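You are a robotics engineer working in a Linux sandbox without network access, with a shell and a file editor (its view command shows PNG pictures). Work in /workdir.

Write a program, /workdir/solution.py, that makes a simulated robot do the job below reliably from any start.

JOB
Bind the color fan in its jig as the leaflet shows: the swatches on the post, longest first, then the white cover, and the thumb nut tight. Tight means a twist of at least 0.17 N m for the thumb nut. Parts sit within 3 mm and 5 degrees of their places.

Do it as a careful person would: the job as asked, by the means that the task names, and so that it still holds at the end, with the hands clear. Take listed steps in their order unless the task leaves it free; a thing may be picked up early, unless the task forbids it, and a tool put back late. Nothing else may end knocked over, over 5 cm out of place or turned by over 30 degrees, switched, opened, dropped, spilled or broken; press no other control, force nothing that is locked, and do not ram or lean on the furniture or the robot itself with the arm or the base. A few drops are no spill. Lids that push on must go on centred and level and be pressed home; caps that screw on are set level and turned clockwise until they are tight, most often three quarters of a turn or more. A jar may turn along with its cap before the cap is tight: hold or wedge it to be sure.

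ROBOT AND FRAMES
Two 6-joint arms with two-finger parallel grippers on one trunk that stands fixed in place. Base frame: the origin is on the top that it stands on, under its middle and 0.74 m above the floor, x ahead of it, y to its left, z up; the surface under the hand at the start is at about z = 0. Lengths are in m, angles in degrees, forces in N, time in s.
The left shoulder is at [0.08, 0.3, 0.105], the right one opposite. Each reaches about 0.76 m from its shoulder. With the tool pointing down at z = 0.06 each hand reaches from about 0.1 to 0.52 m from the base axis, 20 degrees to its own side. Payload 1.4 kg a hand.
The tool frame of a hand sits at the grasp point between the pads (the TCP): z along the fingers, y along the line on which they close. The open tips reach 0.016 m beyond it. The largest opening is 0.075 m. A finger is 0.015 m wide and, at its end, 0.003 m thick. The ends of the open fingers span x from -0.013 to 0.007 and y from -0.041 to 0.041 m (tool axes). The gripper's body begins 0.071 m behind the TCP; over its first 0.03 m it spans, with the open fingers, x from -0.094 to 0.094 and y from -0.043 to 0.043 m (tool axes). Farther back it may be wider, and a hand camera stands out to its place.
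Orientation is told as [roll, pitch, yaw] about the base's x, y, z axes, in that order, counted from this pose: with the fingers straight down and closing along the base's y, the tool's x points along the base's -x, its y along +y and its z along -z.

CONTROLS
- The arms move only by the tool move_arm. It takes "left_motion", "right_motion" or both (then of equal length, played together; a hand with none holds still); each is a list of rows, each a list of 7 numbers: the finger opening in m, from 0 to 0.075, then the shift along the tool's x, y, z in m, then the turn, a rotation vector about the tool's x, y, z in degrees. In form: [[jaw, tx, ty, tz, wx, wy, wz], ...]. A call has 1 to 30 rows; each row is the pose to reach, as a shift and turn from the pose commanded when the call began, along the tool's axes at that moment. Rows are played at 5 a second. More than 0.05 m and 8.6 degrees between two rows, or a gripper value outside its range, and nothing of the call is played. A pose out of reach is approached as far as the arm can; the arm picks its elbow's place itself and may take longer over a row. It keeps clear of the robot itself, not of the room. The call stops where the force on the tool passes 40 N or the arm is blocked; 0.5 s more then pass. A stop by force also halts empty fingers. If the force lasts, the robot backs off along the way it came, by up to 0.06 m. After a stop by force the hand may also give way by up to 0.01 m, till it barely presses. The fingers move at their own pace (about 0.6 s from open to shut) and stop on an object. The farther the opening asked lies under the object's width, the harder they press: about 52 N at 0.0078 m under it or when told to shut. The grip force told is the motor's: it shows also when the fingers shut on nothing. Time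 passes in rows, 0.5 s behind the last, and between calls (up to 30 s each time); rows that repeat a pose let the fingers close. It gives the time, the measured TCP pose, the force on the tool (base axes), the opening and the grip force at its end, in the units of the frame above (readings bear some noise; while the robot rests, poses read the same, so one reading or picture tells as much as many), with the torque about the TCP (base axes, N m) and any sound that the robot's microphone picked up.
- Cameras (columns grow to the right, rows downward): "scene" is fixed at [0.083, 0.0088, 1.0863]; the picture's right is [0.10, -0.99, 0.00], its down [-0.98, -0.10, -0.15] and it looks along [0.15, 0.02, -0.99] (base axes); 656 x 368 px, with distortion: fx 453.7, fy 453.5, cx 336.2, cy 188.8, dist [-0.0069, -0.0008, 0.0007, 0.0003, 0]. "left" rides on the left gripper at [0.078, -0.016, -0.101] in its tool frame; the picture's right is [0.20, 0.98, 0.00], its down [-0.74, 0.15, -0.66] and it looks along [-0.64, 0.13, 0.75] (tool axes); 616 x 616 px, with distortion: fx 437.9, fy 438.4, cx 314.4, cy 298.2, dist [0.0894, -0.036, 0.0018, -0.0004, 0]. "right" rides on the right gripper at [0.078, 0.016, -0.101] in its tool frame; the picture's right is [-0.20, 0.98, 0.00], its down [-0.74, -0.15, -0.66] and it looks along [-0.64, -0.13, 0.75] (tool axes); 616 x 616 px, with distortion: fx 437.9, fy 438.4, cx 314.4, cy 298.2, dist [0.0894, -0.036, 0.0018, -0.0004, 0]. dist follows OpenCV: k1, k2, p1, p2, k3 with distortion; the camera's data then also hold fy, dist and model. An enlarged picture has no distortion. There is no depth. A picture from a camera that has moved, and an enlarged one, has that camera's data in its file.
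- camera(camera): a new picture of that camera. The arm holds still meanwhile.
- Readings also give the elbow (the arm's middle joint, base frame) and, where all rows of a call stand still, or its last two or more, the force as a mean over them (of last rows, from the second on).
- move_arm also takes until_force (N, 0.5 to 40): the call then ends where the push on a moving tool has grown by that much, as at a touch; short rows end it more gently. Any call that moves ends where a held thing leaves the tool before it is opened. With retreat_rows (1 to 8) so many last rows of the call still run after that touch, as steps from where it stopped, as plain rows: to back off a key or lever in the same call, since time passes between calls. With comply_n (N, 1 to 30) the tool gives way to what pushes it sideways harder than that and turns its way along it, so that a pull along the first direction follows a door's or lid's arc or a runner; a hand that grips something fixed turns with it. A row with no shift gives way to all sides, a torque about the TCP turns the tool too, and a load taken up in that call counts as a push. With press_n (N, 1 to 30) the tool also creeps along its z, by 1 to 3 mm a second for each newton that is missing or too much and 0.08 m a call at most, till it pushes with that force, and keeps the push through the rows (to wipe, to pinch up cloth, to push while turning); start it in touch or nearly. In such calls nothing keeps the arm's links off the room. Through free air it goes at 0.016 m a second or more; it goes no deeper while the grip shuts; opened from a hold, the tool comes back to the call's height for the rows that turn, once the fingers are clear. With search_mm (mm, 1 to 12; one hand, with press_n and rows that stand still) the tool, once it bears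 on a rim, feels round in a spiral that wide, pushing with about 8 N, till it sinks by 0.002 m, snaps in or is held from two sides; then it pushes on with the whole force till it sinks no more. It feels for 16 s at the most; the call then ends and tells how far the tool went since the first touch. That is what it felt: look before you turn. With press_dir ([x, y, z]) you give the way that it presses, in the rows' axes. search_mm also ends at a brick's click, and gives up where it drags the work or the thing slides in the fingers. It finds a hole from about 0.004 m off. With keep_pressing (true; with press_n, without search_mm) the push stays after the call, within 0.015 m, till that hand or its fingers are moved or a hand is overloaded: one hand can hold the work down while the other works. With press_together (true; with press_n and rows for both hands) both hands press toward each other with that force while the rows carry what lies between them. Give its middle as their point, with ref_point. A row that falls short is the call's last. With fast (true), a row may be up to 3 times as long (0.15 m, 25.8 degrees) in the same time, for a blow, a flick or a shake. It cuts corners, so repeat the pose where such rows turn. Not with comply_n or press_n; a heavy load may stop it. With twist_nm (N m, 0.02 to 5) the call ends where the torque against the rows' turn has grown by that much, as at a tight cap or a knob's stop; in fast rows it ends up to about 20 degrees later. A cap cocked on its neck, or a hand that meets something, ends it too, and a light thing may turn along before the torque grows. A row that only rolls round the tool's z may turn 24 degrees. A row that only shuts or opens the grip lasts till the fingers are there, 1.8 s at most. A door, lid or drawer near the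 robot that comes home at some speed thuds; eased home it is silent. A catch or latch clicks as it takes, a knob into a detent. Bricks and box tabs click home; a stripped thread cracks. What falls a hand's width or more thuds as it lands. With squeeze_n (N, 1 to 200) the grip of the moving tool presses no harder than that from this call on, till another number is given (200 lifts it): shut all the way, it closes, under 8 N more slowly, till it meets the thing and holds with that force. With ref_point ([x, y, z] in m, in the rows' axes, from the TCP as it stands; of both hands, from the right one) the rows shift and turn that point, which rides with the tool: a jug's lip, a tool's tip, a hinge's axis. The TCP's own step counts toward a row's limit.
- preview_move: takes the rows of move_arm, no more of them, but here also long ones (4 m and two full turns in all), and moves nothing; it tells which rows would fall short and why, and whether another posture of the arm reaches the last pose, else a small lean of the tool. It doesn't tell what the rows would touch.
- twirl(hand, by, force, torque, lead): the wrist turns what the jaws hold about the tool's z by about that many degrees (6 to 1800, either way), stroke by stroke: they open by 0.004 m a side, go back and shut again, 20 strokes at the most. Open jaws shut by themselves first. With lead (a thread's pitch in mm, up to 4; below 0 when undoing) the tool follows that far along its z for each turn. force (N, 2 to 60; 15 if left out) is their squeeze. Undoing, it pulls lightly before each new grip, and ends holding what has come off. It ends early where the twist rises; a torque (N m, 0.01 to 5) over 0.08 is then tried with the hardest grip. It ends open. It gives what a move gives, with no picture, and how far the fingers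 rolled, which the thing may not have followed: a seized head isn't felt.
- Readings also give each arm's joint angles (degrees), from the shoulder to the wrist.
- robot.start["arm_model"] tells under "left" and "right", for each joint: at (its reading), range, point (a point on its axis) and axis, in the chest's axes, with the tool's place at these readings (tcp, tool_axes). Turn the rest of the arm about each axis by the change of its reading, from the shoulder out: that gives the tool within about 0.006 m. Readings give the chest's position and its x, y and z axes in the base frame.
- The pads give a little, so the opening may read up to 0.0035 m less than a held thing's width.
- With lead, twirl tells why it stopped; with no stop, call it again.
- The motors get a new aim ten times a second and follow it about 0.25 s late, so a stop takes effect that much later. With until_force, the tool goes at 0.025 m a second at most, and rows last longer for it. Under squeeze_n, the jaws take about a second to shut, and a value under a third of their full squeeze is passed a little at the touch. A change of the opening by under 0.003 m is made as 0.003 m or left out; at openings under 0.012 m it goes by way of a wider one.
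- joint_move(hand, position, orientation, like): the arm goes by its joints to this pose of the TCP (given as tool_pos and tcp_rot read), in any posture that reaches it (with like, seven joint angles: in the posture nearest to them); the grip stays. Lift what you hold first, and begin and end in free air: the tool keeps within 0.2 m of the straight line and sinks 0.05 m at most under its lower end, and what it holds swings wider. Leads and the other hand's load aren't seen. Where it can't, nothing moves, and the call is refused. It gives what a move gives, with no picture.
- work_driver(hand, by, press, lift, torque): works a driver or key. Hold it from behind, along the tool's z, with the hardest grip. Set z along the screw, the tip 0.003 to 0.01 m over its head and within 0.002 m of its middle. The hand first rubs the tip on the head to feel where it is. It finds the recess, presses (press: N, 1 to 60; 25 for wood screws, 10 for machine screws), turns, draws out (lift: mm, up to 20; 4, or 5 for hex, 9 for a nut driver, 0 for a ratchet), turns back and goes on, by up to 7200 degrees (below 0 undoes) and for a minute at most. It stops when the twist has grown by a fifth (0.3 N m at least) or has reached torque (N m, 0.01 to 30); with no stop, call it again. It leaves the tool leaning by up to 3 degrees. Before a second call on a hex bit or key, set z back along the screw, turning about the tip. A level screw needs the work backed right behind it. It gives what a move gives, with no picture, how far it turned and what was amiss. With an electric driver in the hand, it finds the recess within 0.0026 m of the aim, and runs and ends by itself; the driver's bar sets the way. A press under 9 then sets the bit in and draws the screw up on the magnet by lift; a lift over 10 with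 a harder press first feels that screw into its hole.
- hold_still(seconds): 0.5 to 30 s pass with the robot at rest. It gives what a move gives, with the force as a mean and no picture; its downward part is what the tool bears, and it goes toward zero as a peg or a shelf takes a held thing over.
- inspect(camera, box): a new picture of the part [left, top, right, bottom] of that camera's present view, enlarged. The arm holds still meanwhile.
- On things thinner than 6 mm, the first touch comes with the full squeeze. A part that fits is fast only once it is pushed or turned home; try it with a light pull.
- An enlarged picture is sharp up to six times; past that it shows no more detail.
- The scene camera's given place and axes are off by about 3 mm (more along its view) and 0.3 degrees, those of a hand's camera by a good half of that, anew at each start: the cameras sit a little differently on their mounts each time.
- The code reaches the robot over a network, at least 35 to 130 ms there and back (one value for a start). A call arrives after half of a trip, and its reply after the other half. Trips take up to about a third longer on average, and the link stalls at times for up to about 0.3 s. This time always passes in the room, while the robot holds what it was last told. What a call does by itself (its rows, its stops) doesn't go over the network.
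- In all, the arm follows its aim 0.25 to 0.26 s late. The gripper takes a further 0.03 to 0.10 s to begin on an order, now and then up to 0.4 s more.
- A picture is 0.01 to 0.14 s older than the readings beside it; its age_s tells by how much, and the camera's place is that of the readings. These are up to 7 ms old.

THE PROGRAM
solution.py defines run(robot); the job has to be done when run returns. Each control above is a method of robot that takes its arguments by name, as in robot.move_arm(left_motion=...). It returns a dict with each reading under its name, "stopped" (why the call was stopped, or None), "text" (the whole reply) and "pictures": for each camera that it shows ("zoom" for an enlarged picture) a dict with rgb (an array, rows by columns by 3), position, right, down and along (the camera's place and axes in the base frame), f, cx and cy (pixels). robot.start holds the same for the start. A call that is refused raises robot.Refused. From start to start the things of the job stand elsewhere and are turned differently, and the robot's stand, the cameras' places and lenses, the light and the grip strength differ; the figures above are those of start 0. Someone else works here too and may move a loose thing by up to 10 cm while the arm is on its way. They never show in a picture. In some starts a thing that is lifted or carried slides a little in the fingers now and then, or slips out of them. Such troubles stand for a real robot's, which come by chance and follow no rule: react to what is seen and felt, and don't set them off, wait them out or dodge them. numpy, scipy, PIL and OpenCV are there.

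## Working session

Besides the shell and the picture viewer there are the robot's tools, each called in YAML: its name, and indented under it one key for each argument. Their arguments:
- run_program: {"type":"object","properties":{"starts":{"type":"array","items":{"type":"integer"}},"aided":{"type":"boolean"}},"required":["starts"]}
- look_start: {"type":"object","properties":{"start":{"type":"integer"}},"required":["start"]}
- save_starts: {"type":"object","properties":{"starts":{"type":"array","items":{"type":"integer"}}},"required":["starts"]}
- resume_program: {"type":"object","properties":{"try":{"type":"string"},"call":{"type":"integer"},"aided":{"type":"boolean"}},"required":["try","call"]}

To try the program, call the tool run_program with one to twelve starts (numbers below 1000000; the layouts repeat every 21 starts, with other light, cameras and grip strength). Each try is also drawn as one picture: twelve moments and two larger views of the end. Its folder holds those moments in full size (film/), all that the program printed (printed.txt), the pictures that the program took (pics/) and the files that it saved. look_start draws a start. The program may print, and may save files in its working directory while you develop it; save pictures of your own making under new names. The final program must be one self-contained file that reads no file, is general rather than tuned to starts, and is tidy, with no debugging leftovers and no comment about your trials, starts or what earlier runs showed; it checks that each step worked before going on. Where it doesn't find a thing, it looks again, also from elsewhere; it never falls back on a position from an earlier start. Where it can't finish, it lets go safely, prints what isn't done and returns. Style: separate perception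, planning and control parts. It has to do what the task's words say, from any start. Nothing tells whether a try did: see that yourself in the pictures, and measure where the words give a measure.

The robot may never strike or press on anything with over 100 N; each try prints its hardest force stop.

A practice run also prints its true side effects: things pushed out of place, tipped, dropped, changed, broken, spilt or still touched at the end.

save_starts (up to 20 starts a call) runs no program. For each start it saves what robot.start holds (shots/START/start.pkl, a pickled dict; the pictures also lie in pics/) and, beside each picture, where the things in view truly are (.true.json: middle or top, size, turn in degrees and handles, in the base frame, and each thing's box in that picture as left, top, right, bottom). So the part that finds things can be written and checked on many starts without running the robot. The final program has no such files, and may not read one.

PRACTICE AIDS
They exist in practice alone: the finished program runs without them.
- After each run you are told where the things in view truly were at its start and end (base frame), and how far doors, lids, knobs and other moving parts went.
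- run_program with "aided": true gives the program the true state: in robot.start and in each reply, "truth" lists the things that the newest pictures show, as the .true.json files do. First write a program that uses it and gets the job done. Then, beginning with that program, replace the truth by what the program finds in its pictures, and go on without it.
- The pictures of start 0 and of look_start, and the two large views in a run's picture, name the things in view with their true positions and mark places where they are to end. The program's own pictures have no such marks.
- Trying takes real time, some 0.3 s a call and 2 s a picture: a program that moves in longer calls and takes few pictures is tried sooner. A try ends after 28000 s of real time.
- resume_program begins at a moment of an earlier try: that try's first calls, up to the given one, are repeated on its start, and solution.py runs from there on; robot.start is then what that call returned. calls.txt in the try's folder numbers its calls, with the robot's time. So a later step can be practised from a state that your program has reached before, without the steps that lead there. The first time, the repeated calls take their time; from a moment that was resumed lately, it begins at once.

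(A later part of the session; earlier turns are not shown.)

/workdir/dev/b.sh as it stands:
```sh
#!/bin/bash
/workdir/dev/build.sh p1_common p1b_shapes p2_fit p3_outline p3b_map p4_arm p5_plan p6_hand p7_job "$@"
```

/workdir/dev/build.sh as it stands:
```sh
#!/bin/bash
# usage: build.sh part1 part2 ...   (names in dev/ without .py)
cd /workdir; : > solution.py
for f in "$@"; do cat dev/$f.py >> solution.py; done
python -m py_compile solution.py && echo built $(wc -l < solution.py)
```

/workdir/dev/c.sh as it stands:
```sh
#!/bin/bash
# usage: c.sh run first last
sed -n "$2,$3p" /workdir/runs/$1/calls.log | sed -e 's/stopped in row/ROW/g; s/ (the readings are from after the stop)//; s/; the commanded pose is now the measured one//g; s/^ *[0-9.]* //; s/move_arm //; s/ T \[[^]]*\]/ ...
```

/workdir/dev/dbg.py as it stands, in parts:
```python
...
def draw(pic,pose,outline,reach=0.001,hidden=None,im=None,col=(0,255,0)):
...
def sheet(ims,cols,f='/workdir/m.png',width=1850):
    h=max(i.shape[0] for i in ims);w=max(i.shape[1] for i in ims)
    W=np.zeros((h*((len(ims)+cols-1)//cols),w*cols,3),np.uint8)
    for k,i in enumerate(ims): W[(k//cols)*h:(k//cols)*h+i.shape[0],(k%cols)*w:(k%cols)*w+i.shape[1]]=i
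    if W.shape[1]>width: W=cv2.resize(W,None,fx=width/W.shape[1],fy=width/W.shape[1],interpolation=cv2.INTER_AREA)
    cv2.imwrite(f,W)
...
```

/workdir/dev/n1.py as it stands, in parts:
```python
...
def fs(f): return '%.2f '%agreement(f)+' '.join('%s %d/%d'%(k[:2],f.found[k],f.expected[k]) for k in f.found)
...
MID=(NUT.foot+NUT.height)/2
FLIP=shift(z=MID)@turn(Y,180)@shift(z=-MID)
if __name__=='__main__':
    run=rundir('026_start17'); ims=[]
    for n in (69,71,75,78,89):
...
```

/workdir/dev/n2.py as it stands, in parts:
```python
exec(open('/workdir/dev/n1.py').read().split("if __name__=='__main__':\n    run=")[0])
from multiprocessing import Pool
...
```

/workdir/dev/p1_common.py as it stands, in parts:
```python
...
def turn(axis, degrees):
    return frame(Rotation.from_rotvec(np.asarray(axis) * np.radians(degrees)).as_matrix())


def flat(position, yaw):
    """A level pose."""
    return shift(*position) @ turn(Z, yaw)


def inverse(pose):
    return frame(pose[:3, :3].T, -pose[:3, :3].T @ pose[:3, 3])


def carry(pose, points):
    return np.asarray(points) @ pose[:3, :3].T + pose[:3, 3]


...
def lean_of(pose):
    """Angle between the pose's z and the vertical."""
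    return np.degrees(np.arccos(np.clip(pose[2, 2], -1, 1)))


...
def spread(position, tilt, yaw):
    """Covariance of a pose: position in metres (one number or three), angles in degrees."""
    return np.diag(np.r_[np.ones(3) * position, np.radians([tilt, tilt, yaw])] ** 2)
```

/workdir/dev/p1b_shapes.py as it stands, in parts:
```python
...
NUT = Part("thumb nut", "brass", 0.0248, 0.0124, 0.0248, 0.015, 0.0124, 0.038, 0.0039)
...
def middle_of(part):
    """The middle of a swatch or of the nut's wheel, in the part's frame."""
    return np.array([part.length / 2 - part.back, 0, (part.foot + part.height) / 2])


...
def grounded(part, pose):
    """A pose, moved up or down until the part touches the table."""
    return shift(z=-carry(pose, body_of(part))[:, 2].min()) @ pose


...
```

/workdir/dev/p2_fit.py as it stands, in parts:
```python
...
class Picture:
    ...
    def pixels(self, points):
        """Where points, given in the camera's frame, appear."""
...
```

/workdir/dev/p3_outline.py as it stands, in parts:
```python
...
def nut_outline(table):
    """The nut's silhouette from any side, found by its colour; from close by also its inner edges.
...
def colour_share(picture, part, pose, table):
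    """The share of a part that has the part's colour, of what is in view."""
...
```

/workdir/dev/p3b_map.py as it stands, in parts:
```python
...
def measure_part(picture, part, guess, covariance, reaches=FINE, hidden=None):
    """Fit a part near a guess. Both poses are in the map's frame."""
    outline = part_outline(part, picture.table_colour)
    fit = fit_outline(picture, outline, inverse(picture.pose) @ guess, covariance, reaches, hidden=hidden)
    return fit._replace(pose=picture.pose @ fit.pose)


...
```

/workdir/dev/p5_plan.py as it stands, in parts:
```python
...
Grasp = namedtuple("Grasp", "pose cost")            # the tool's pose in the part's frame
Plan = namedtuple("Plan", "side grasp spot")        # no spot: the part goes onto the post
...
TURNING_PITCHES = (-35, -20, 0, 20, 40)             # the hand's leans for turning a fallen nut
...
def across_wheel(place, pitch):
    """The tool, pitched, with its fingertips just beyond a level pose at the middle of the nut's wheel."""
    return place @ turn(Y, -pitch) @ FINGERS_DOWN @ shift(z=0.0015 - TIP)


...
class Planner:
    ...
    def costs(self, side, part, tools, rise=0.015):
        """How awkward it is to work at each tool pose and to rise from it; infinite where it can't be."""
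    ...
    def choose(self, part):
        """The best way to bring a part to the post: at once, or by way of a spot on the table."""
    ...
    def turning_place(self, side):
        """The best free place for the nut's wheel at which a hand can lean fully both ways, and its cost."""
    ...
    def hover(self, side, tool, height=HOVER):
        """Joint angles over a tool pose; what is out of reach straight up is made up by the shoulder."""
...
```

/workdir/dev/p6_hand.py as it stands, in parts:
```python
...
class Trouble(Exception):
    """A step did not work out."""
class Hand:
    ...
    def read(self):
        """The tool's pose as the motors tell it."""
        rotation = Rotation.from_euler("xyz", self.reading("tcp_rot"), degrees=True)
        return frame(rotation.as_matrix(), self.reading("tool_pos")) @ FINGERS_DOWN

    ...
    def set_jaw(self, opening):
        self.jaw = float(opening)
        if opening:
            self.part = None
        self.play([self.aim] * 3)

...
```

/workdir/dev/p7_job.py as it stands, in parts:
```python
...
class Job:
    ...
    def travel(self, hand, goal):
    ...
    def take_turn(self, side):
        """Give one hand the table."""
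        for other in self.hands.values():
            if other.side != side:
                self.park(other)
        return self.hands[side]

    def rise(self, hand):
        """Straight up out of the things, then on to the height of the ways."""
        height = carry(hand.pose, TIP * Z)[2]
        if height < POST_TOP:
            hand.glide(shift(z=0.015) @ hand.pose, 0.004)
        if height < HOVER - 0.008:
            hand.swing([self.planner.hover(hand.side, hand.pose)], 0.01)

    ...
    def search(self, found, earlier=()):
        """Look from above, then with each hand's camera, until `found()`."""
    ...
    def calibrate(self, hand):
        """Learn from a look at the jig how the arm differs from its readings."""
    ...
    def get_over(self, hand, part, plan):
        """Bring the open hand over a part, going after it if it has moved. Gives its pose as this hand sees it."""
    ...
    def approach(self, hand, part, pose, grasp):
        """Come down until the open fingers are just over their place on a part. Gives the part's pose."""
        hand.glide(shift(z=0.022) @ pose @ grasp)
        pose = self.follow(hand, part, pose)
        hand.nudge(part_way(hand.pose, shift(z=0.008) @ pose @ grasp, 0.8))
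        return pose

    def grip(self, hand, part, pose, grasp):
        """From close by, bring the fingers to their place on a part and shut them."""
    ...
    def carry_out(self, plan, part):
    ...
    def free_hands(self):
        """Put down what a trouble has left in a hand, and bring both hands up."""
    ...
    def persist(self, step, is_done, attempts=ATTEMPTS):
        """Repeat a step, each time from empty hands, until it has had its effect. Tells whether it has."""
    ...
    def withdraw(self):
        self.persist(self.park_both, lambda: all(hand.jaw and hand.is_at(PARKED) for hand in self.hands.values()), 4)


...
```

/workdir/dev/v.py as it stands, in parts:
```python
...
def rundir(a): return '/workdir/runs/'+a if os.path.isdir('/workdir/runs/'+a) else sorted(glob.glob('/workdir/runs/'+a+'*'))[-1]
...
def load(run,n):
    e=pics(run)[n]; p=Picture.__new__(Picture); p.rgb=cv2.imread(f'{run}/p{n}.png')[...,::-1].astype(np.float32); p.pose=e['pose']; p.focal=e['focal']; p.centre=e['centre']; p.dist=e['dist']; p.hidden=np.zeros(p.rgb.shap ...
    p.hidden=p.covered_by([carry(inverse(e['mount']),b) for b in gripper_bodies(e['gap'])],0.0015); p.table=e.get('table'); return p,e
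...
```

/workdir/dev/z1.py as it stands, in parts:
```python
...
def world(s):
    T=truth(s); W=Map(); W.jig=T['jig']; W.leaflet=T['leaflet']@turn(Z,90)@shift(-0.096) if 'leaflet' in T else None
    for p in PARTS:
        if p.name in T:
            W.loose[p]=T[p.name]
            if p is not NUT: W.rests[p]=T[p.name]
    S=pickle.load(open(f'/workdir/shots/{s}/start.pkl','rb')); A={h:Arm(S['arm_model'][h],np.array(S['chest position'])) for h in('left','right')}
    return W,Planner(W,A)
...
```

View /workdir/runs/027_start17/film.png

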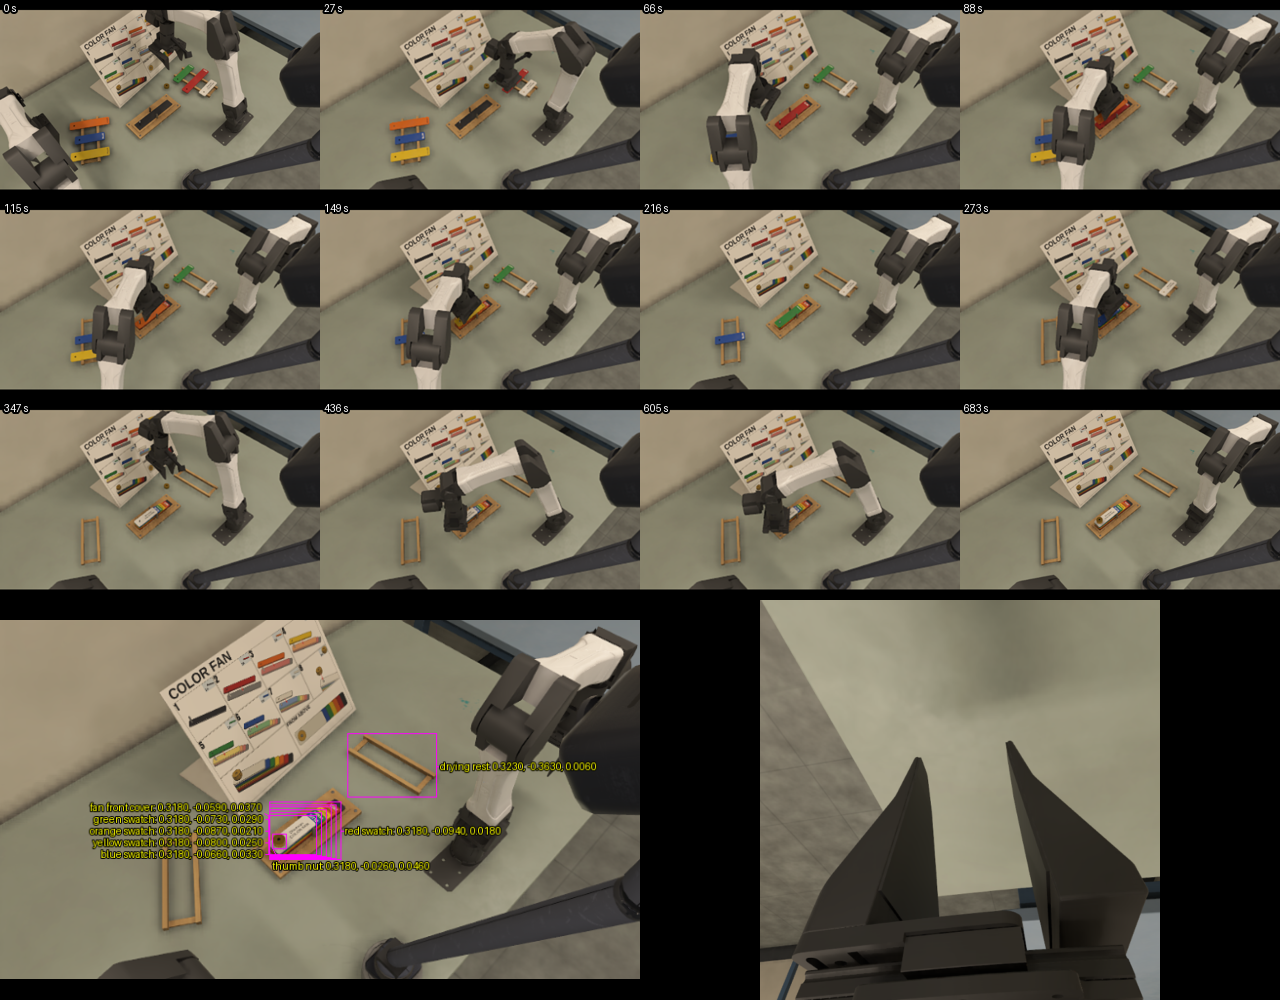

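```bash
cd /workdir; dev/c.sh 027_start17 5 25 | cut -c1-200; python dev/v.py 027_start17 2 3 4 6 8 9
```

```text
5 374.6 r 13x jaw 41 [8.3, 1.5, 5.4] [-21.7, -36.5, -59.0]  -> [384.3, -243.1, 83.5] [2.2, -40.9, 59.5] F [6.7, 0.8, 1.6] q [-2.3, 0.4, 117.5, 42.1, 53.5, -55.9] 41.0 0.1  
6 camera {'camera': 'right'}
7 inspect {'camera': 'right', 'box': [228, 19, 378, 169]}
8 378.8 r 7x jaw 41 [11.8, -0.3, 50.7] [-0.0, 0.2, -0.1]  -> [395.2, -221.7, 39.7] [1.7, -41.2, 60.1] F [-1.5, -0.9, 0.2] q [1.8, 5.1, 123.5, 28.2, 54.9, -51.5] 41.0 0.1  
9 camera {'camera': 'right'}
10 380.9 r 6x jaw 41 [9.9, 0.6, 13.4] [-0.3, 0.9, 0.5]  -> [395.3, -220.4, 22.5] [2.9, -40.3, 59.0] F [-4.7, 0.5, -0.2] q [2.2, 7.6, 124.7, 25.4, 55.3, -50.8] 41.0 0.1  
11 camera {'camera': 'right'}
12 382.4 r 3x jaw 41 [4.7, -0.5, 5.3] [0.0, -0.1, -0.1]  -> [395.6, -220.1, 16.3] [3.0, -40.3, 58.9] F [0.5, -0.8, 0.8] q [2.3, 8.5, 125.3, 23.9, 55.3, -50.7] 41.0 0.0  
13 camera {'camera': 'right'}
14 384.0 r 3x jaw 0 [0.0, 0.0, 0.0] [0.0, 0.0, 0.0]  -> [396.6, -220.4, 15.6] [2.6, -40.5, 59.2] F [2.1, 0.0, 1.2] q [2.2, 8.4, 125.6, 23.3, 55.3, -50.8] 23.8 55.0  
15 385.6 r 5x jaw 0 [-11.2, -1.1, -12.6] [0.2, -0.6, -0.1]  -> [393.2, -220.2, 27.4] [3.3, -40.2, 59.0] F [-4.5, -0.1, -1.3] q [2.2, 7.0, 124.0, 27.1, 55.2, -51.1] 23.8 54.9  
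16 387.5 r 6x jaw 0 [-35.5, 2.6, -42.1] [-0.1, 0.1, 0.1]  -> [393.7, -220.8, 82.6] [3.2, -40.2, 59.0] F [1.0, 0.3, -2.1] q [2.1, 2.6, 115.4, 40.1, 55.2, -51.2] 23.8 54.6  
17 camera {'camera': 'right'}
18 inspect {'camera': 'right', 'box': [208, 132, 418, 342]}
19 391.9 r 17x jaw 0 [-22.1, 211.1, 28.4] [-2.4, 70.6, -62.2]  -> [227.4, -86.2, 84.9] [1.5, 34.4, 119.5] F [1.5, 3.7, 0.1] q [72.0, 26.6, 95.0, 84.3, 113.5, -41.6] 23.8 54.9  
20 393.5 r 6x jaw 0 [-25.9, 1.0, 38.5] [-0.4, 0.5, -0.8]  -> [225.7, -88.8, 48.1] [2.5, 35.0, 120.4] F [0.3, -0.5, 2.7] q [72.2, 29.7, 99.7, 77.4, 113.5, -41.8] 0.0 31.0 ROW 6 (right hand): the held t
21 395.1 r 3x jaw 50 [0.0, 0.0, 0.0] [0.0, 0.0, 0.0]  -> [225.9, -89.0, 48.2] [2.6, 34.9, 120.4] F [0.6, -0.3, 0.5] q [72.1, 29.6, 99.8, 77.4, 113.4, -41.9] 49.7 0.1  
22 396.5 r 4x jaw 50 [8.8, 0.4, -12.2] [-0.1, -0.1, -0.0]  -> [226.6, -90.0, 61.0] [2.8, 35.1, 120.5] F [-1.8, -3.9, 0.1] q [71.9, 28.6, 98.4, 80.1, 113.4, -42.0] 49.7 0.0  
23 397.8 r 3x jaw 50 [13.3, 0.6, -19.1] [0.1, -0.0, 0.0]  -> [226.7, -89.1, 84.5] [2.8, 35.1, 120.6] F [0.7, 1.1, -1.1] q [72.0, 26.8, 95.3, 84.8, 113.5, -42.0] 49.7 0.0  
24 401.3 r 3x jaw 41 [0.0, 0.0, 0.0] [0.0, 0.0, 0.0]  -> [226.2, -88.8, 84.5] [2.6, 35.1, 120.4] F [0.1, 0.3, -1.0] q [72.1, 26.8, 95.3, 84.8, 113.5, -41.8] 40.5 0.1  
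25 404.7 r 14x jaw 41 [31.7, -3.7, 22.0] [0.9, -76.7, -0.6]  -> [248.3, -121.0, 85.9] [1.7, -41.4, 118.4] F [4.0, 0.7, 1.2] q [26.3, -1.1, 117.6, 67.6, 48.7, -94.3] 40.5 0.0  
```

View /workdir/m.png

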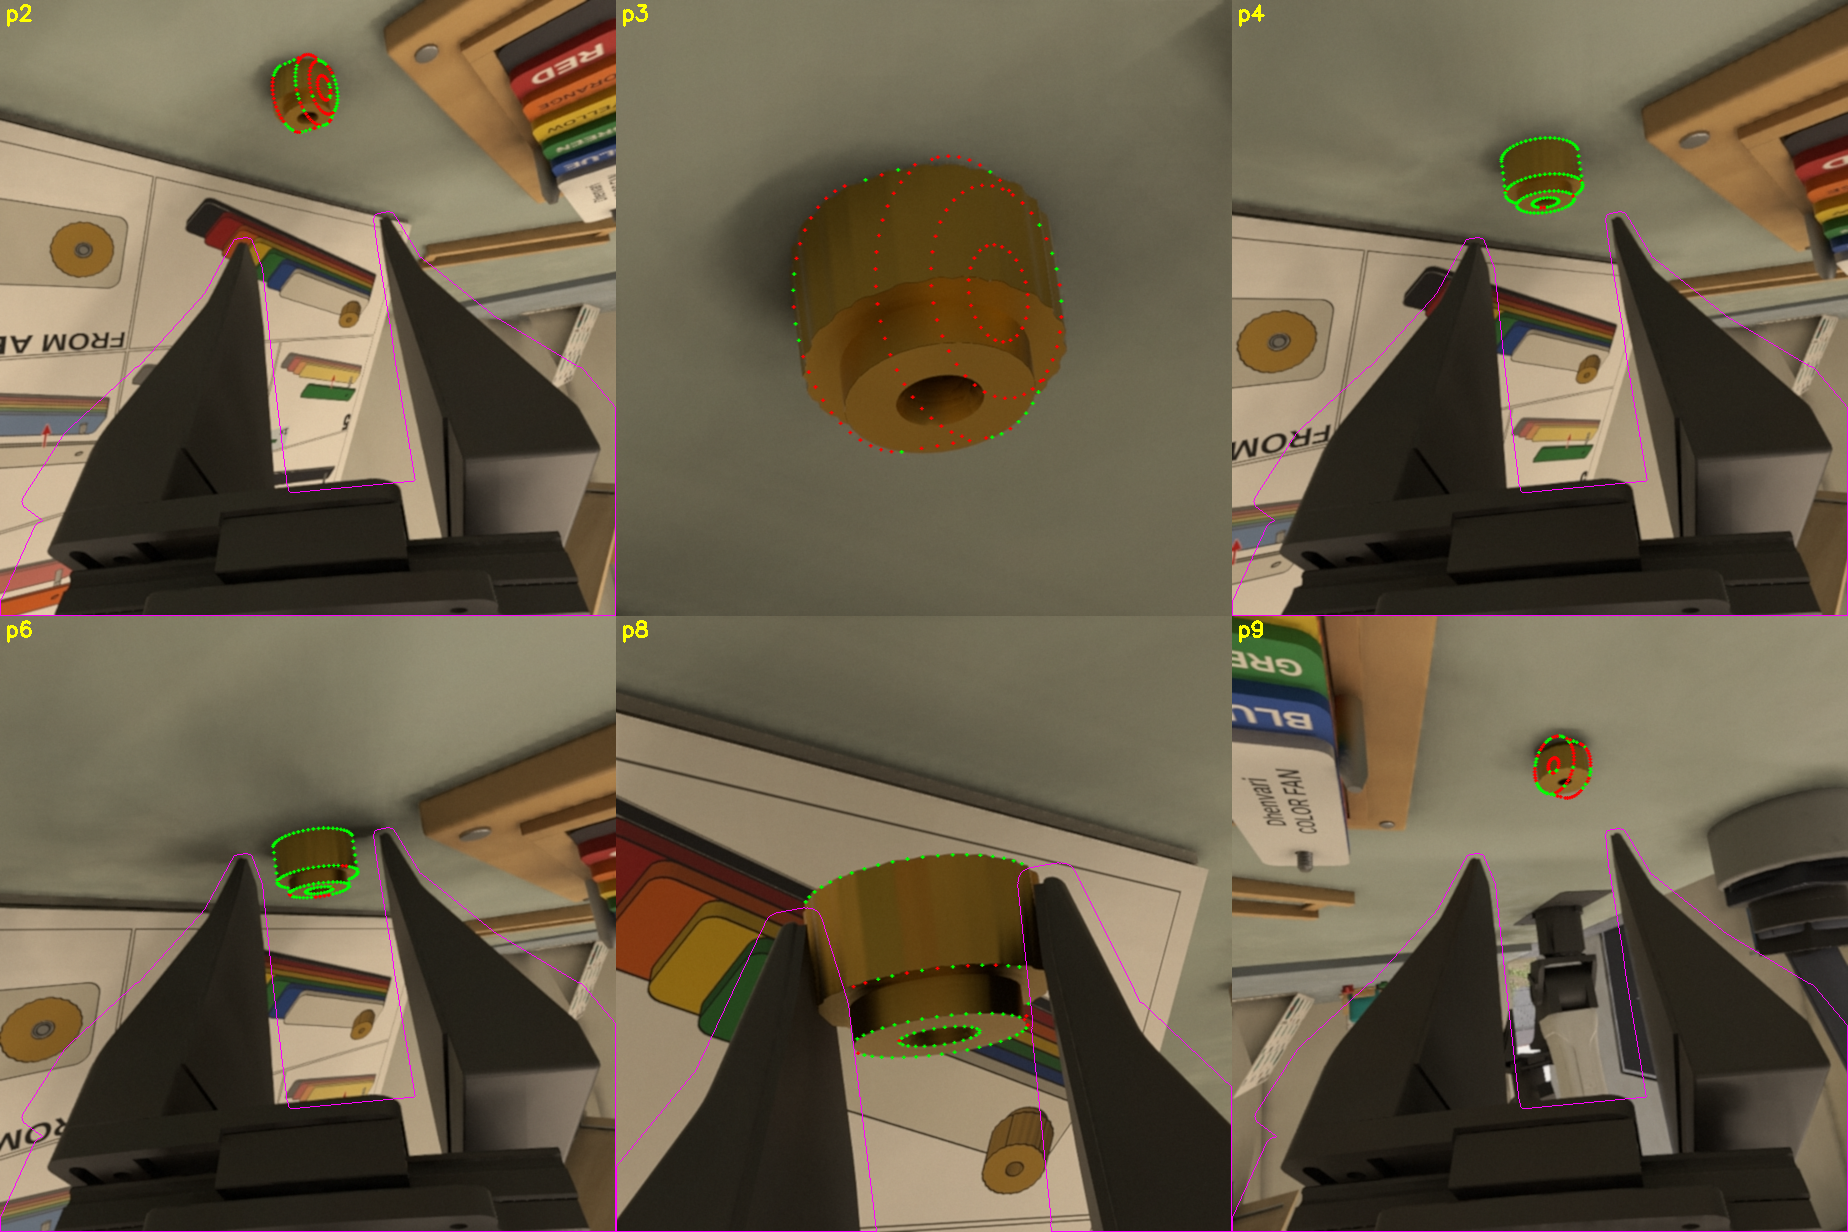

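```bash
cd /workdir/dev; cat > e14.py <<'EOF'

def _tipping(P,goal):
    nut=P.world.loose[NUT]; along=flat(carry(nut,middle_of(NUT)),np.degrees(np.arctan2(nut[1,2],nut[0,2])))
    poses=[turn(Z,spin)@inverse(nut)@across_wheel(along@turn(Z,yaw),p) for spin in range(0,360,15) for yaw in(0,180) for p in TURNING_PITCHES]
    tools=nut@np.array(poses); plans=[]
    for side in P.arms:
        place,cost=P.turning_place(side); costs=cost+P.costs(side,NUT,tools)+5*np.abs(tools[:,2,1])
        for i,p in itertools.product(np.flatnonzero(np.isfinite(costs)),TURNING_PITCHES):
            spot=grounded(NUT,across_wheel(place,p)@inverse(poses[i])); plans.append((costs[i]+abs(lean_of(spot)-goal)/3,Plan(side,Grasp(poses[i],0),spot)))
    return min(plans,key=lambda p:p[0])[1]
def _run(robot):
    j=Job(robot); W=j.world; j.persist(j.find_jig,lambda:W.jig is not None,2); rng=np.random.default_rng(int(abs(W.jig[0,3])*1e5))
    def quarter(goal): j.carry_out(_tipping(j.planner,goal),NUT)
    def drop():
        plan=_tipping(j.planner,rng.choice([40,60,75])); h=j.take_turn(plan.side); g=plan.grasp.pose
        if not h.calibrated: j.calibrate(h)
        j.grip(h,NUT,j.approach(h,NUT,j.get_over(h,NUT,plan),g),g); j.rise(h)
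        j.travel(h,j.planner.hover(h.side,plan.spot@g)); W.loose[NUT]=flat((*plan.spot[:2,3],0),0); h.set_jaw(0.05)
    def mend():
        if NUT not in W.loose and not j.search(lambda:NUT in W.loose): raise Trouble('not found')
        plan=j.planner.choose(NUT)
        if plan is None: del W.loose[NUT]; raise Trouble('no plan')
        if plan.spot is not None: return j.carry_out(plan,NUT)
        h=j.take_turn(plan.side)
        if not h.calibrated: j.calibrate(h)
        j.get_over(h,NUT,plan); ok.append(1)
    for k,kind in enumerate(['flip','drop','drop','drop','drop']):
        print('===== mischief',kind)
        try:
            j.free_hands()
            if kind=='flip': quarter(80); quarter(170)
            else: drop()
        except Trouble as t: print('mischief trouble',t)
        print('===== mend'); ok=[]
        if not j.persist(mend,lambda:ok,9): print('FAILED'); break
    j.withdraw()
EOF
./b.sh dbg trace e14
```

```text
built 2213
```

run_program:
  starts: [0,10,14,21]

```text
start 0: the program ran to its end; ended at 360 s after 228 calls; force stops 0; side effects: none; picture: runs/028_start0/film.png
truly, at the start (base frame, m): red swatch middle [0.441, -0.379, 0.014], turned -95.0 degrees; orange swatch middle [0.342, 0.127, 0.014], turned -81.0 degrees; yellow swatch middle [0.207, 0.106, 0.014], turned -81.0 degrees; green swatch middle [0.509, -0.385, 0.014], turned -95.0 degrees; blue swatch middle [0.274, 0.116, 0.014], turned -81.0 degrees; fan front cover middle [0.374, -0.373, 0.014], turned -95.0 degrees; thumb nut middle [0.456, -0.057, 0.008], turned 171.0 degrees; drying rest middle [0.441, -0.379, 0.006], turned -95.0 degrees; fan back cover middle [0.318, -0.1, 0.028], turned -90.0 degrees; drying rest middle [0.274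, 0.116, 0.006], turned -81.0 degrees; fan leaflet middle [0.602, -0.032, 0.133], turned -93.0 degrees
truly, at the end (base frame, m): red swatch middle [0.441, -0.379, 0.014], turned -95.0 degrees; orange swatch middle [0.342, 0.127, 0.014], turned -81.0 degrees; yellow swatch middle [0.207, 0.111, 0.014], turned -79.0 degrees; green swatch middle [0.509, -0.385, 0.014], turned -95.0 degrees; blue swatch middle [0.274, 0.116, 0.014], turned -81.0 degrees; fan front cover middle [0.374, -0.373, 0.014], turned -95.0 degrees; thumb nut middle [0.237, -0.088, 0.008], turned -151.0 degrees; drying rest middle [0.441, -0.379, 0.006], turned -95.0 degrees; drying rest middle [0.274, 0.116, 0.006], turned -81.0 degrees
 locate p76 (232 -92 -0.8 y29.6 l1.3) 0.97 br 16/16 ho 24/24 si 60/63
  nut p77 (232 -92 -0.4 y1.8 l0.3) 1.00 br 16/16 ho 24/24 si 63/63
real time 1137

start 10: the program ran to its end; ended at 376 s after 227 calls; force stops 0; side effects: none; picture: runs/028_start10/film.png
truly, at the start (base frame, m): red swatch middle [0.395, -0.403, 0.014], turned -116.0 degrees; orange swatch middle [0.407, 0.09, 0.014], turned -115.0 degrees; yellow swatch middle [0.284, 0.149, 0.014], turned -115.0 degrees; green swatch middle [0.457, -0.433, 0.014], turned -116.0 degrees; blue swatch middle [0.345, 0.12, 0.014], turned -115.0 degrees; fan front cover middle [0.334, -0.374, 0.014], turned -116.0 degrees; thumb nut middle [0.157, 0.034, 0.008], turned 174.0 degrees; drying rest middle [0.395, -0.403, 0.006], turned -116.0 degrees; fan back cover middle [0.318, -0.15, 0.028], turned -90.0 degrees; drying rest middle [0.345, 0.12, 0.006], turned -115.0 degrees; fan leaflet middle [0.604, -0.069, 0.133], turned -83.0 degrees
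truly, at the end (base frame, m): red swatch middle [0.395, -0.403, 0.014], turned -116.0 degrees; orange swatch middle [0.407, 0.09, 0.014], turned -115.0 degrees; yellow swatch middle [0.284, 0.149, 0.014], turned -115.0 degrees; green swatch middle [0.457, -0.433, 0.014], turned -116.0 degrees; blue swatch middle [0.345, 0.12, 0.014], turned -115.0 degrees; fan front cover middle [0.334, -0.374, 0.014], turned -116.0 degrees; thumb nut middle [0.234, -0.096, 0.008], turned -134.0 degrees; drying rest middle [0.395, -0.403, 0.006], turned -116.0 degrees; fan back cover middle [0.318, -0.15, 0.028], turned -90.0 degrees
 locate p75 (231 -96 -0.7 y0.1 l1.2) 0.95 br 16/16 ho 24/24 si 58/63
  nut p76 (231 -96 -0.6 y-4.9 l0.3) 0.99 br 16/16 ho 24/24 si 62/63
real time 1221

start 14: the program ran to its end; ended at 389 s after 237 calls; force stops 0; side effects: none; picture: runs/028_start14/film.png
truly, at the start (base frame, m): red swatch middle [0.349, -0.381, 0.014], turned -108.0 degrees; orange swatch middle [0.414, 0.091, 0.014], turned -120.0 degrees; yellow swatch middle [0.297, 0.159, 0.014], turned -120.0 degrees; green swatch middle [0.413, -0.402, 0.014], turned -108.0 degrees; blue swatch middle [0.355, 0.125, 0.014], turned -120.0 degrees; fan front cover middle [0.284, -0.36, 0.014], turned -108.0 degrees; thumb nut middle [0.165, -0.204, 0.008], turned -27.0 degrees; drying rest middle [0.349, -0.381, 0.006], turned -108.0 degrees; drying rest middle [0.355, 0.125, 0.006], turned -120.0 degrees; fan back cover middle [0.318, -0.1, 0.028], turned -90.0 degrees; fan leaflet middle [0.608, -0.126, 0.133], turned -93.0 degrees
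truly, at the end (base frame, m): red swatch middle [0.349, -0.381, 0.014], turned -108.0 degrees; orange swatch middle [0.414, 0.091, 0.014], turned -120.0 degrees; yellow swatch middle [0.297, 0.159, 0.014], turned -120.0 degrees; green swatch middle [0.413, -0.402, 0.014], turned -108.0 degrees; blue swatch middle [0.355, 0.125, 0.014], turned -120.0 degrees; fan front cover middle [0.284, -0.36, 0.014], turned -108.0 degrees; thumb nut middle [0.299, 0.052, 0.013], turned -33.0 degrees; drying rest middle [0.349, -0.381, 0.006], turned -108.0 degrees
Trouble: the thumb nut is not where it was a moment ago.
FAILED
real time 1231

start 21: the program ran to its end; ended at 243 s after 142 calls; force stops 0; side effects: none; picture: runs/028_start21/film.png
truly, at the start (base frame, m): red swatch middle [0.441, -0.379, 0.014], turned -95.0 degrees; orange swatch middle [0.342, 0.127, 0.014], turned -81.0 degrees; yellow swatch middle [0.207, 0.106, 0.014], turned -81.0 degrees; green swatch middle [0.509, -0.385, 0.014], turned -95.0 degrees; blue swatch middle [0.274, 0.116, 0.014], turned -81.0 degrees; fan front cover middle [0.374, -0.373, 0.014], turned -95.0 degrees; thumb nut middle [0.456, -0.057, 0.008], turned 171.0 degrees; drying rest middle [0.441, -0.379, 0.006], turned -95.0 degrees; fan back cover middle [0.318, -0.1, 0.028], turned -90.0 degrees; drying rest middle [0.274, 0.116, 0.006], turned -81.0 degrees; fan leaflet middle [0.602, -0.032, 0.133], turned -93.0 degrees
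truly, at the end (base frame, m): red swatch middle [0.441, -0.379, 0.014], turned -95.0 degrees; orange swatch middle [0.342, 0.127, 0.014], turned -81.0 degrees; yellow swatch middle [0.208, 0.106, 0.014], turned -82.0 degrees; green swatch middle [0.509, -0.385, 0.014], turned -95.0 degrees; blue swatch middle [0.274, 0.116, 0.014], turned -81.0 degrees; fan front cover middle [0.374, -0.373, 0.014], turned -95.0 degrees; thumb nut middle [0.222, -0.083, 0.008], turned 84.0 degrees; drying rest middle [0.441, -0.379, 0.006], turned -95.0 degrees; drying rest middle [0.274, 0.116, 0.006], turned -81.0 degrees
 locate p48 (222 -81 0.3 y2.5 l0.7) 0.94 br 15/15 ho 24/24 si 57/63
  nut p49 (222 -81 0.7 y2.7 l0.3) 1.00 br 15/15 ho 24/24 si 63/63
real time 726
```

```bash
cd /workdir; for s in 14 0; do echo "######## $s"; grep -v -E "^ follow|^overview|^ locate p[0-9]+ \(|^   !|calibrated" runs/028_start$s/log.txt | sed 's/thumb nut //; s/Trouble: //' | cut -c1-105; done
```

```text
######## 14
===== mischief flip
  nut p2 (102 -170 -0.1 y0.8 l0.5) 1.00 br 17/17 ho 24/24 si 53/53
  nut p4 (101 -171 0.6 y3.4 l6.1) 0.94 ho 24/24 si 58/63
 held [ -3.50   0.19  19.19 depth -1.4 p9 0.88 ho 24/24 si 32/40
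  nut p11 (227 -84 10.6 y-82.7 l87.9) 0.80 br 22/22 si 53/72
 held [ -7.79   0.30   7.54 depth -6.7 p16 1.00 si 33/33
===== mend
#61 PLAN right x1 h-150 p-40 r-0 d-7.1 (225 -82 15.8 y53.8 l105.0)
  nut p18 (230 -91 20.3 y179.8 l178.7) 0.98 br 41/43 ho 24/24 si 66/67
 held [ -4.39   0.19   5.73 depth -7.1 p23 1.00 br 28/28 ho 24/24 si 37/37
#84 PLAN right x1 h30 p55 r0 d-4.1 (231 -92 2.4 y151.3 l15.0)
  nut p25 (213 -88 10.8 y-177.4 l91.5) 0.78 si 56/72
the hand does not get to the thumb nut.
#102 PLAN right x1 h-150 p-50 r-0 d-4.3 (229 -88 2.4 y-28.7 l15.0)
  nut p33 (216 -87 15.6 y28.3 l90.3) 1.00 br 18/18 ho 24/24 si 63/63
 held [ -6.34   0.15  17.93 depth -1.9 p38 0.97 br 6/7 ho 24/24 si 31/32
#123 PLAN right x0 h0 p-0 r0 d-3.9 
  nut p40 (232 -92 2.6 y-25.9 l1.1) 1.00 br 17/17 ho 24/24 si 63/63
===== mischief drop
  nut p43 (229 -89 0.7 y0.4 l0.6) 0.98 br 22/22 ho 24/24 si 63/65
===== mend
#146 PLAN left x0 h0 p-0 r0 d-3.9 
  nut p48 (250 37 15.8 y-179.0 l179.6) 0.86 br 39/58 ho 24/24 si 61/63
the has to be taken in another way.
#150 PLAN left x1 h-157 p-40 r-0 d-7.1 (285 52 15.6 y-178.1 l105.0)
  nut p50 (250 36 20.0 y-176.2 l179.2) 0.98 br 42/44 ho 23/24 si 66/66
 held [ -4.52   0.26   6.34 depth -6.7 p55 1.00 br 29/29 ho 24/24 si 41/41
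#172 PLAN left x1 h-157 p-50 r-0 d-4.3 (259 58 2.4 y83.3 l15.0)
  nut p57 (290 51 12.7 y147.6 l89.9) 1.00 br 19/19 ho 24/24 si 63/63
the is not where it was a moment ago.
#181 PLAN left x1 h-157 p-50 r-0 d-4.3 (259 58 2.4 y83.3 l15.0)
  nut p61 (288 51 11.9 y-29.3 l89.7) 1.00 br 19/19 ho 24/24 si 63/63
the is not where it was a moment ago.
#190 PLAN left x1 h-157 p-50 r-0 d-4.3 (259 58 2.4 y83.3 l15.0)
  nut p65 (289 51 12.3 y-27.3 l89.8) 1.00 br 19/19 ho 24/24 si 63/63
the is not where it was a moment ago.
#199 PLAN left x1 h-157 p-50 r-0 d-4.3 (259 58 2.4 y83.3 l15.0)
  nut p69 (288 52 12.4 y-30.2 l89.8) 1.00 br 19/19 ho 24/24 si 63/63
the is not where it was a moment ago.
#208 PLAN left x1 h-157 p-50 r-0 d-4.3 (259 58 2.4 y83.3 l15.0)
  nut p73 (289 52 12.1 y-29.6 l89.8) 1.00 br 19/19 ho 24/24 si 63/63
the is not where it was a moment ago.
#217 PLAN left x1 h-157 p-50 r-0 d-4.3 (259 58 2.4 y83.3 l15.0)
  nut p77 (289 51 12.4 y-28.8 l89.8) 1.00 br 19/19 ho 24/24 si 63/63
the is not where it was a moment ago.
#226 PLAN left x1 h-157 p-50 r-0 d-4.3 (259 58 2.4 y83.3 l15.0)
  nut p81 (288 51 11.5 y-29.7 l89.7) 1.00 br 19/19 ho 24/24 si 63/63
the is not where it was a moment ago.
FAILED
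real time 1231
######## 0
===== mischief flip
  nut p2 (451 -60 -2.1 y0.2 l0.5) 1.00 br 22/22 ho 24/24 si 65/65
 held [  5.06  -0.18  20.32 depth -3.0 p7 1.00 br 13/13 ho 24/24 si 37/37
  nut p9 (238 -95 11.4 y95.3 l89.0) 0.99 br 58/59 ho 23/24 si 63/63
 held [  7.13  -0.26   8.91 depth -5.8 p14 0.83 br 28/43 ho 22/24 si 33/33
===== mend
#58 PLAN right x-1 h-45 p-40 r-0 d-7.1 (225 -82 15.6 y15.5 l105.0)
  nut p16 (228 -95 15.0 y-179.4 l179.1) 0.99 br 42/43 ho 24/24 si 66/67
the is not seen in the fingers.
#78 PLAN right x-1 h-42 p-40 r-0 d-7.1 (225 -82 15.7 y14.1 l105.0)
  nut p22 (226 -92 14.9 y-179.2 l179.1) 0.98 br 41/43 ho 24/24 si 66/67
 held [ -5.85  -0.01   7.24 depth -6.8 p27 0.98 br 27/28 ho 24/24 si 36/37
#99 PLAN right x-1 h-42 p-50 r-0 d-4.3 (229 -88 2.3 y76.8 l15.0)
  nut p29 (223 -81 12.4 y5.0 l89.7) 1.00 br 19/19 ho 24/24 si 63/63
 held [ -6.65  -0.02  19.56 depth -3.1 p35 0.98 br 9/9 ho 24/24 si 31/32
#122 PLAN right x0 h0 p-0 r0 d-3.9 
  nut p37 (229 -87 1.6 y-4.3 l0.8) 1.00 br 16/16 ho 24/24 si 63/63
===== mischief drop
  nut p39 (228 -87 2.2 y-3.6 l3.6) 0.92 ho 24/24 si 56/63
===== mend
#139 PLAN right x0 h0 p-0 r0 d-3.9 
  nut p44 (219 -81 0.5 y2.6 l0.4) 0.99 br 15/15 ho 24/24 si 62/63
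===== mischief drop
  nut p46 (219 -79 2.7 y-1.8 l4.1) 0.94 ho 24/24 si 58/63
===== mend
#157 PLAN right x0 h0 p-0 r0 d-3.9 
  nut p51 (222 -81 -0.7 y-3.8 l0.8) 1.00 br 16/16 ho 24/24 si 63/63
===== mischief drop
  nut p53 (223 -81 0.3 y-1.1 l0.3) 1.00 br 16/16 ho 24/24 si 63/63
===== mend
#175 PLAN right x0 h0 p-0 r0 d-3.9 
  nut p58 (230 -20 -0.7 y-2.8 l0.4) 0.99 br 17/17 ho 24/24 si 62/63
  nut p60 (231 -20 0.4 y2.2 l0.3) 0.99 br 16/16 ho 24/24 si 62/63
===== mischief drop
  nut p62 (234 -21 3.2 y-1.1 l0.5) 1.00 br 22/22 ho 24/24 si 66/66
===== mend
#197 PLAN right x0 h0 p-0 r0 d-3.9 
  nut p67 (232 -95 11.3 y31.9 l89.8) 1.00 br 22/22 ho 24/24 si 71/71
the has to be taken in another way.
#201 PLAN right x-0 h-90 p55 r-0 d-4.1 (231 -92 2.4 y29.9 l15.0)
  nut p69 (233 -94 13.5 y46.7 l89.5) 0.93 si 67/72
 held [  7.21  -0.30  18.34 depth -2.7 p75 0.92 si 36/39
#224 PLAN right x0 h0 p-0 r0 d-3.9 
  nut p77 (232 -92 -0.4 y1.8 l0.3) 1.00 br 16/16 ho 24/24 si 63/63
real time 1137
```

```bash
cd /workdir; grep -A9 "^#172 PLAN" runs/028_start14/log.txt | cut -c1-140; grep -A12 "^#84 PLAN" runs/028_start14/log.txt | cut -c1-140;  grep -A9 "^#58 PLAN" runs/028_start0/log.txt | cut -c1-140; for s in 10 21; do echo "## $s"; grep -E "Trouble|=====|FAILED" runs/028_start$s/log.txt | tr '\n' ' ' | sed 's/=====/\n/g; s/the thumb nut//g'; done; cat > /tmp/a.py <<'EOF'
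exec(open('/workdir/dev/n1.py').read().split("if __name__=='__main__':\n    run=")[0])
ims=[]
for r,n in (('028_start14',58),('028_start14',59),('028_start14',26),('028_start14',30),('028_start0',19),('028_start0',20)):
    run=rundir(r); p,e=load(run,n); pose=[v for k,v in e['fits'] if k=='thumb nut'][-1]; f=measure_part(p,NUT,pose,spread(0.0005,0.1,0.1),(0.001,))
    print(r,n,fs(f),'colour %.2f'%colour_share(p,NUT,inverse(p.pose)@f.pose,p.table_colour))
    c=p.pixels(carry(inverse(p.pose)@pose,MID*Z)).astype(int); im=draw(p,inverse(p.pose)@pose,nut_outline(p.table_colour)); k=110
    im=cv2.resize(im[max(c[1]-k,0):c[1]+k,c[0]-k:c[0]+k],(480,480)); cv2.putText(im,'%s p%d'%(r,n),(5,20),0,0.6,(0,255,255),2); ims.append(im)
sheet(ims,3)
EOF
python /tmp/a.py
```

```text
#172 PLAN thumb nut left x1 h-157 p-50 r-0 d-4.3 (259 58 2.4 y83.3 l15.0)
 locate p56 (289 51 12.2 y147.1 l89.9) 0.98 br 18/19 ho 23/24 si 63/63
  nut p57 (290 51 12.7 y147.6 l89.9) 1.00 br 19/19 ho 24/24 si 63/63
 follow (288 49 12.1 y147.0 l89.9) tips [-20.6   8.9  11.3] p58 0.90 br 16/16 ho 22/24 si 55/63
   ! follow the thumb nut is not where it was a moment ago
   ! grip the thumb nut is not where it was a moment ago
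Trouble: the thumb nut is not where it was a moment ago.
#181 PLAN thumb nut left x1 h-157 p-50 r-0 d-4.3 (259 58 2.4 y83.3 l15.0)
 locate p60 (288 51 11.6 y-18.1 l89.6) 0.96 br 17/19 ho 22/24 si 63/63
  nut p61 (288 51 11.9 y-29.3 l89.7) 1.00 br 19/19 ho 24/24 si 63/63
#84 PLAN thumb nut right x1 h30 p55 r0 d-4.1 (231 -92 2.4 y151.3 l15.0)
 locate p24 (213 -89 10.8 y105.6 l90.2) 0.80 si 57/71
  nut p25 (213 -88 10.8 y-177.4 l91.5) 0.78 si 56/72
 follow (213 -87 12.9 y27.8 l89.9) tips [-17.3   9.5  11.5] p26 0.97 si 68/70
 follow (213 -87 12.9 y27.6 l89.8) tips [-7.6  6.2  9.6] p27 0.99 si 69/70
 follow (213 -87 12.5 y28.0 l89.9) tips [-1.2  0.9  8.7] p28 0.96 si 67/70
 follow (213 -87 12.7 y27.9 l89.9) tips [-0.6  0.7  8.6] p29 0.97 si 68/70
 follow (213 -86 12.3 y28.0 l90.0) tips [-1.   1.   8.7] p30 0.99 si 69/70
 follow (213 -86 12.2 y28.2 l90.1) tips [-0.9  1.1  8.6] p31 0.97 si 68/70
   ! grip the hand does not get to the thumb nut
Trouble: the hand does not get to the thumb nut.
#102 PLAN thumb nut right x1 h-150 p-50 r-0 d-4.3 (229 -88 2.4 y-28.7 l15.0)
 locate p32 (216 -86 15.0 y28.1 l90.1) 0.97 br 15/18 ho 24/24 si 63/63
#58 PLAN thumb nut right x-1 h-45 p-40 r-0 d-7.1 (225 -82 15.6 y15.5 l105.0)
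 locate p15 (228 -94 14.4 y-179.9 l179.4) 0.95 br 37/44 ho 24/24 si 66/66
  nut p16 (228 -95 15.0 y-179.4 l179.1) 0.99 br 42/43 ho 24/24 si 66/67
 follow (228 -93 14.9 y-14.9 l179.4) tips [  1.5   1.1 -12.9] p17 0.97 br 35/39 ho 24/24 si 69/69
 follow (228 -93 15.1 y-14.9 l179.5) tips [-0.4 -0.5  2.5] p18 0.93 br 31/39 ho 23/24 si 71/71
 follow (228 -92 14.9 y-14.9 l179.6) tips [-0.5 -1.6 10.1] p19 0.91 br 32/39 ho 21/24 si 69/71
   ! check_hold the thumb nut is not seen in the fingers
Trouble: the thumb nut is not seen in the fingers.
#78 PLAN thumb nut right x-1 h-42 p-40 r-0 d-7.1 (225 -82 15.7 y14.1 l105.0)
 locate p21 (226 -91 14.3 y-180.0 l179.3) 0.95 br 37/44 ho 24/24 si 66/66
## 10

 mischief flip 
 mend 
 mischief drop 
 mend Trouble:  has to be taken in another way. 
 mischief drop 
 mend 
 mischief drop 
 mend 
 mischief drop 
 mend Trouble:  has to be taken in another way. ## 21

 mischief flip 
 mend 
 mischief drop 
 mend 
 mischief drop 
 mend Trouble:  has to be taken in another way. 
 mischief drop 
 mend 
 mischief drop 
 mend 028_start14 58 0.90 br 16/16 ho 22/24 si 55/63 colour 1.00
028_start14 59 0.32 br 0/14 ho 5/24 si 27/63 colour 0.87
028_start14 26 0.96 si 67/70 colour 1.00
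028_start14 30 0.99 si 69/70 colour 0.99
028_start0 19 0.90 br 29/39 ho 22/24 si 69/71 colour 1.00
028_start0 20 0.31 br 16/25 ho 5/24 si 6/39 colour 0.87
```

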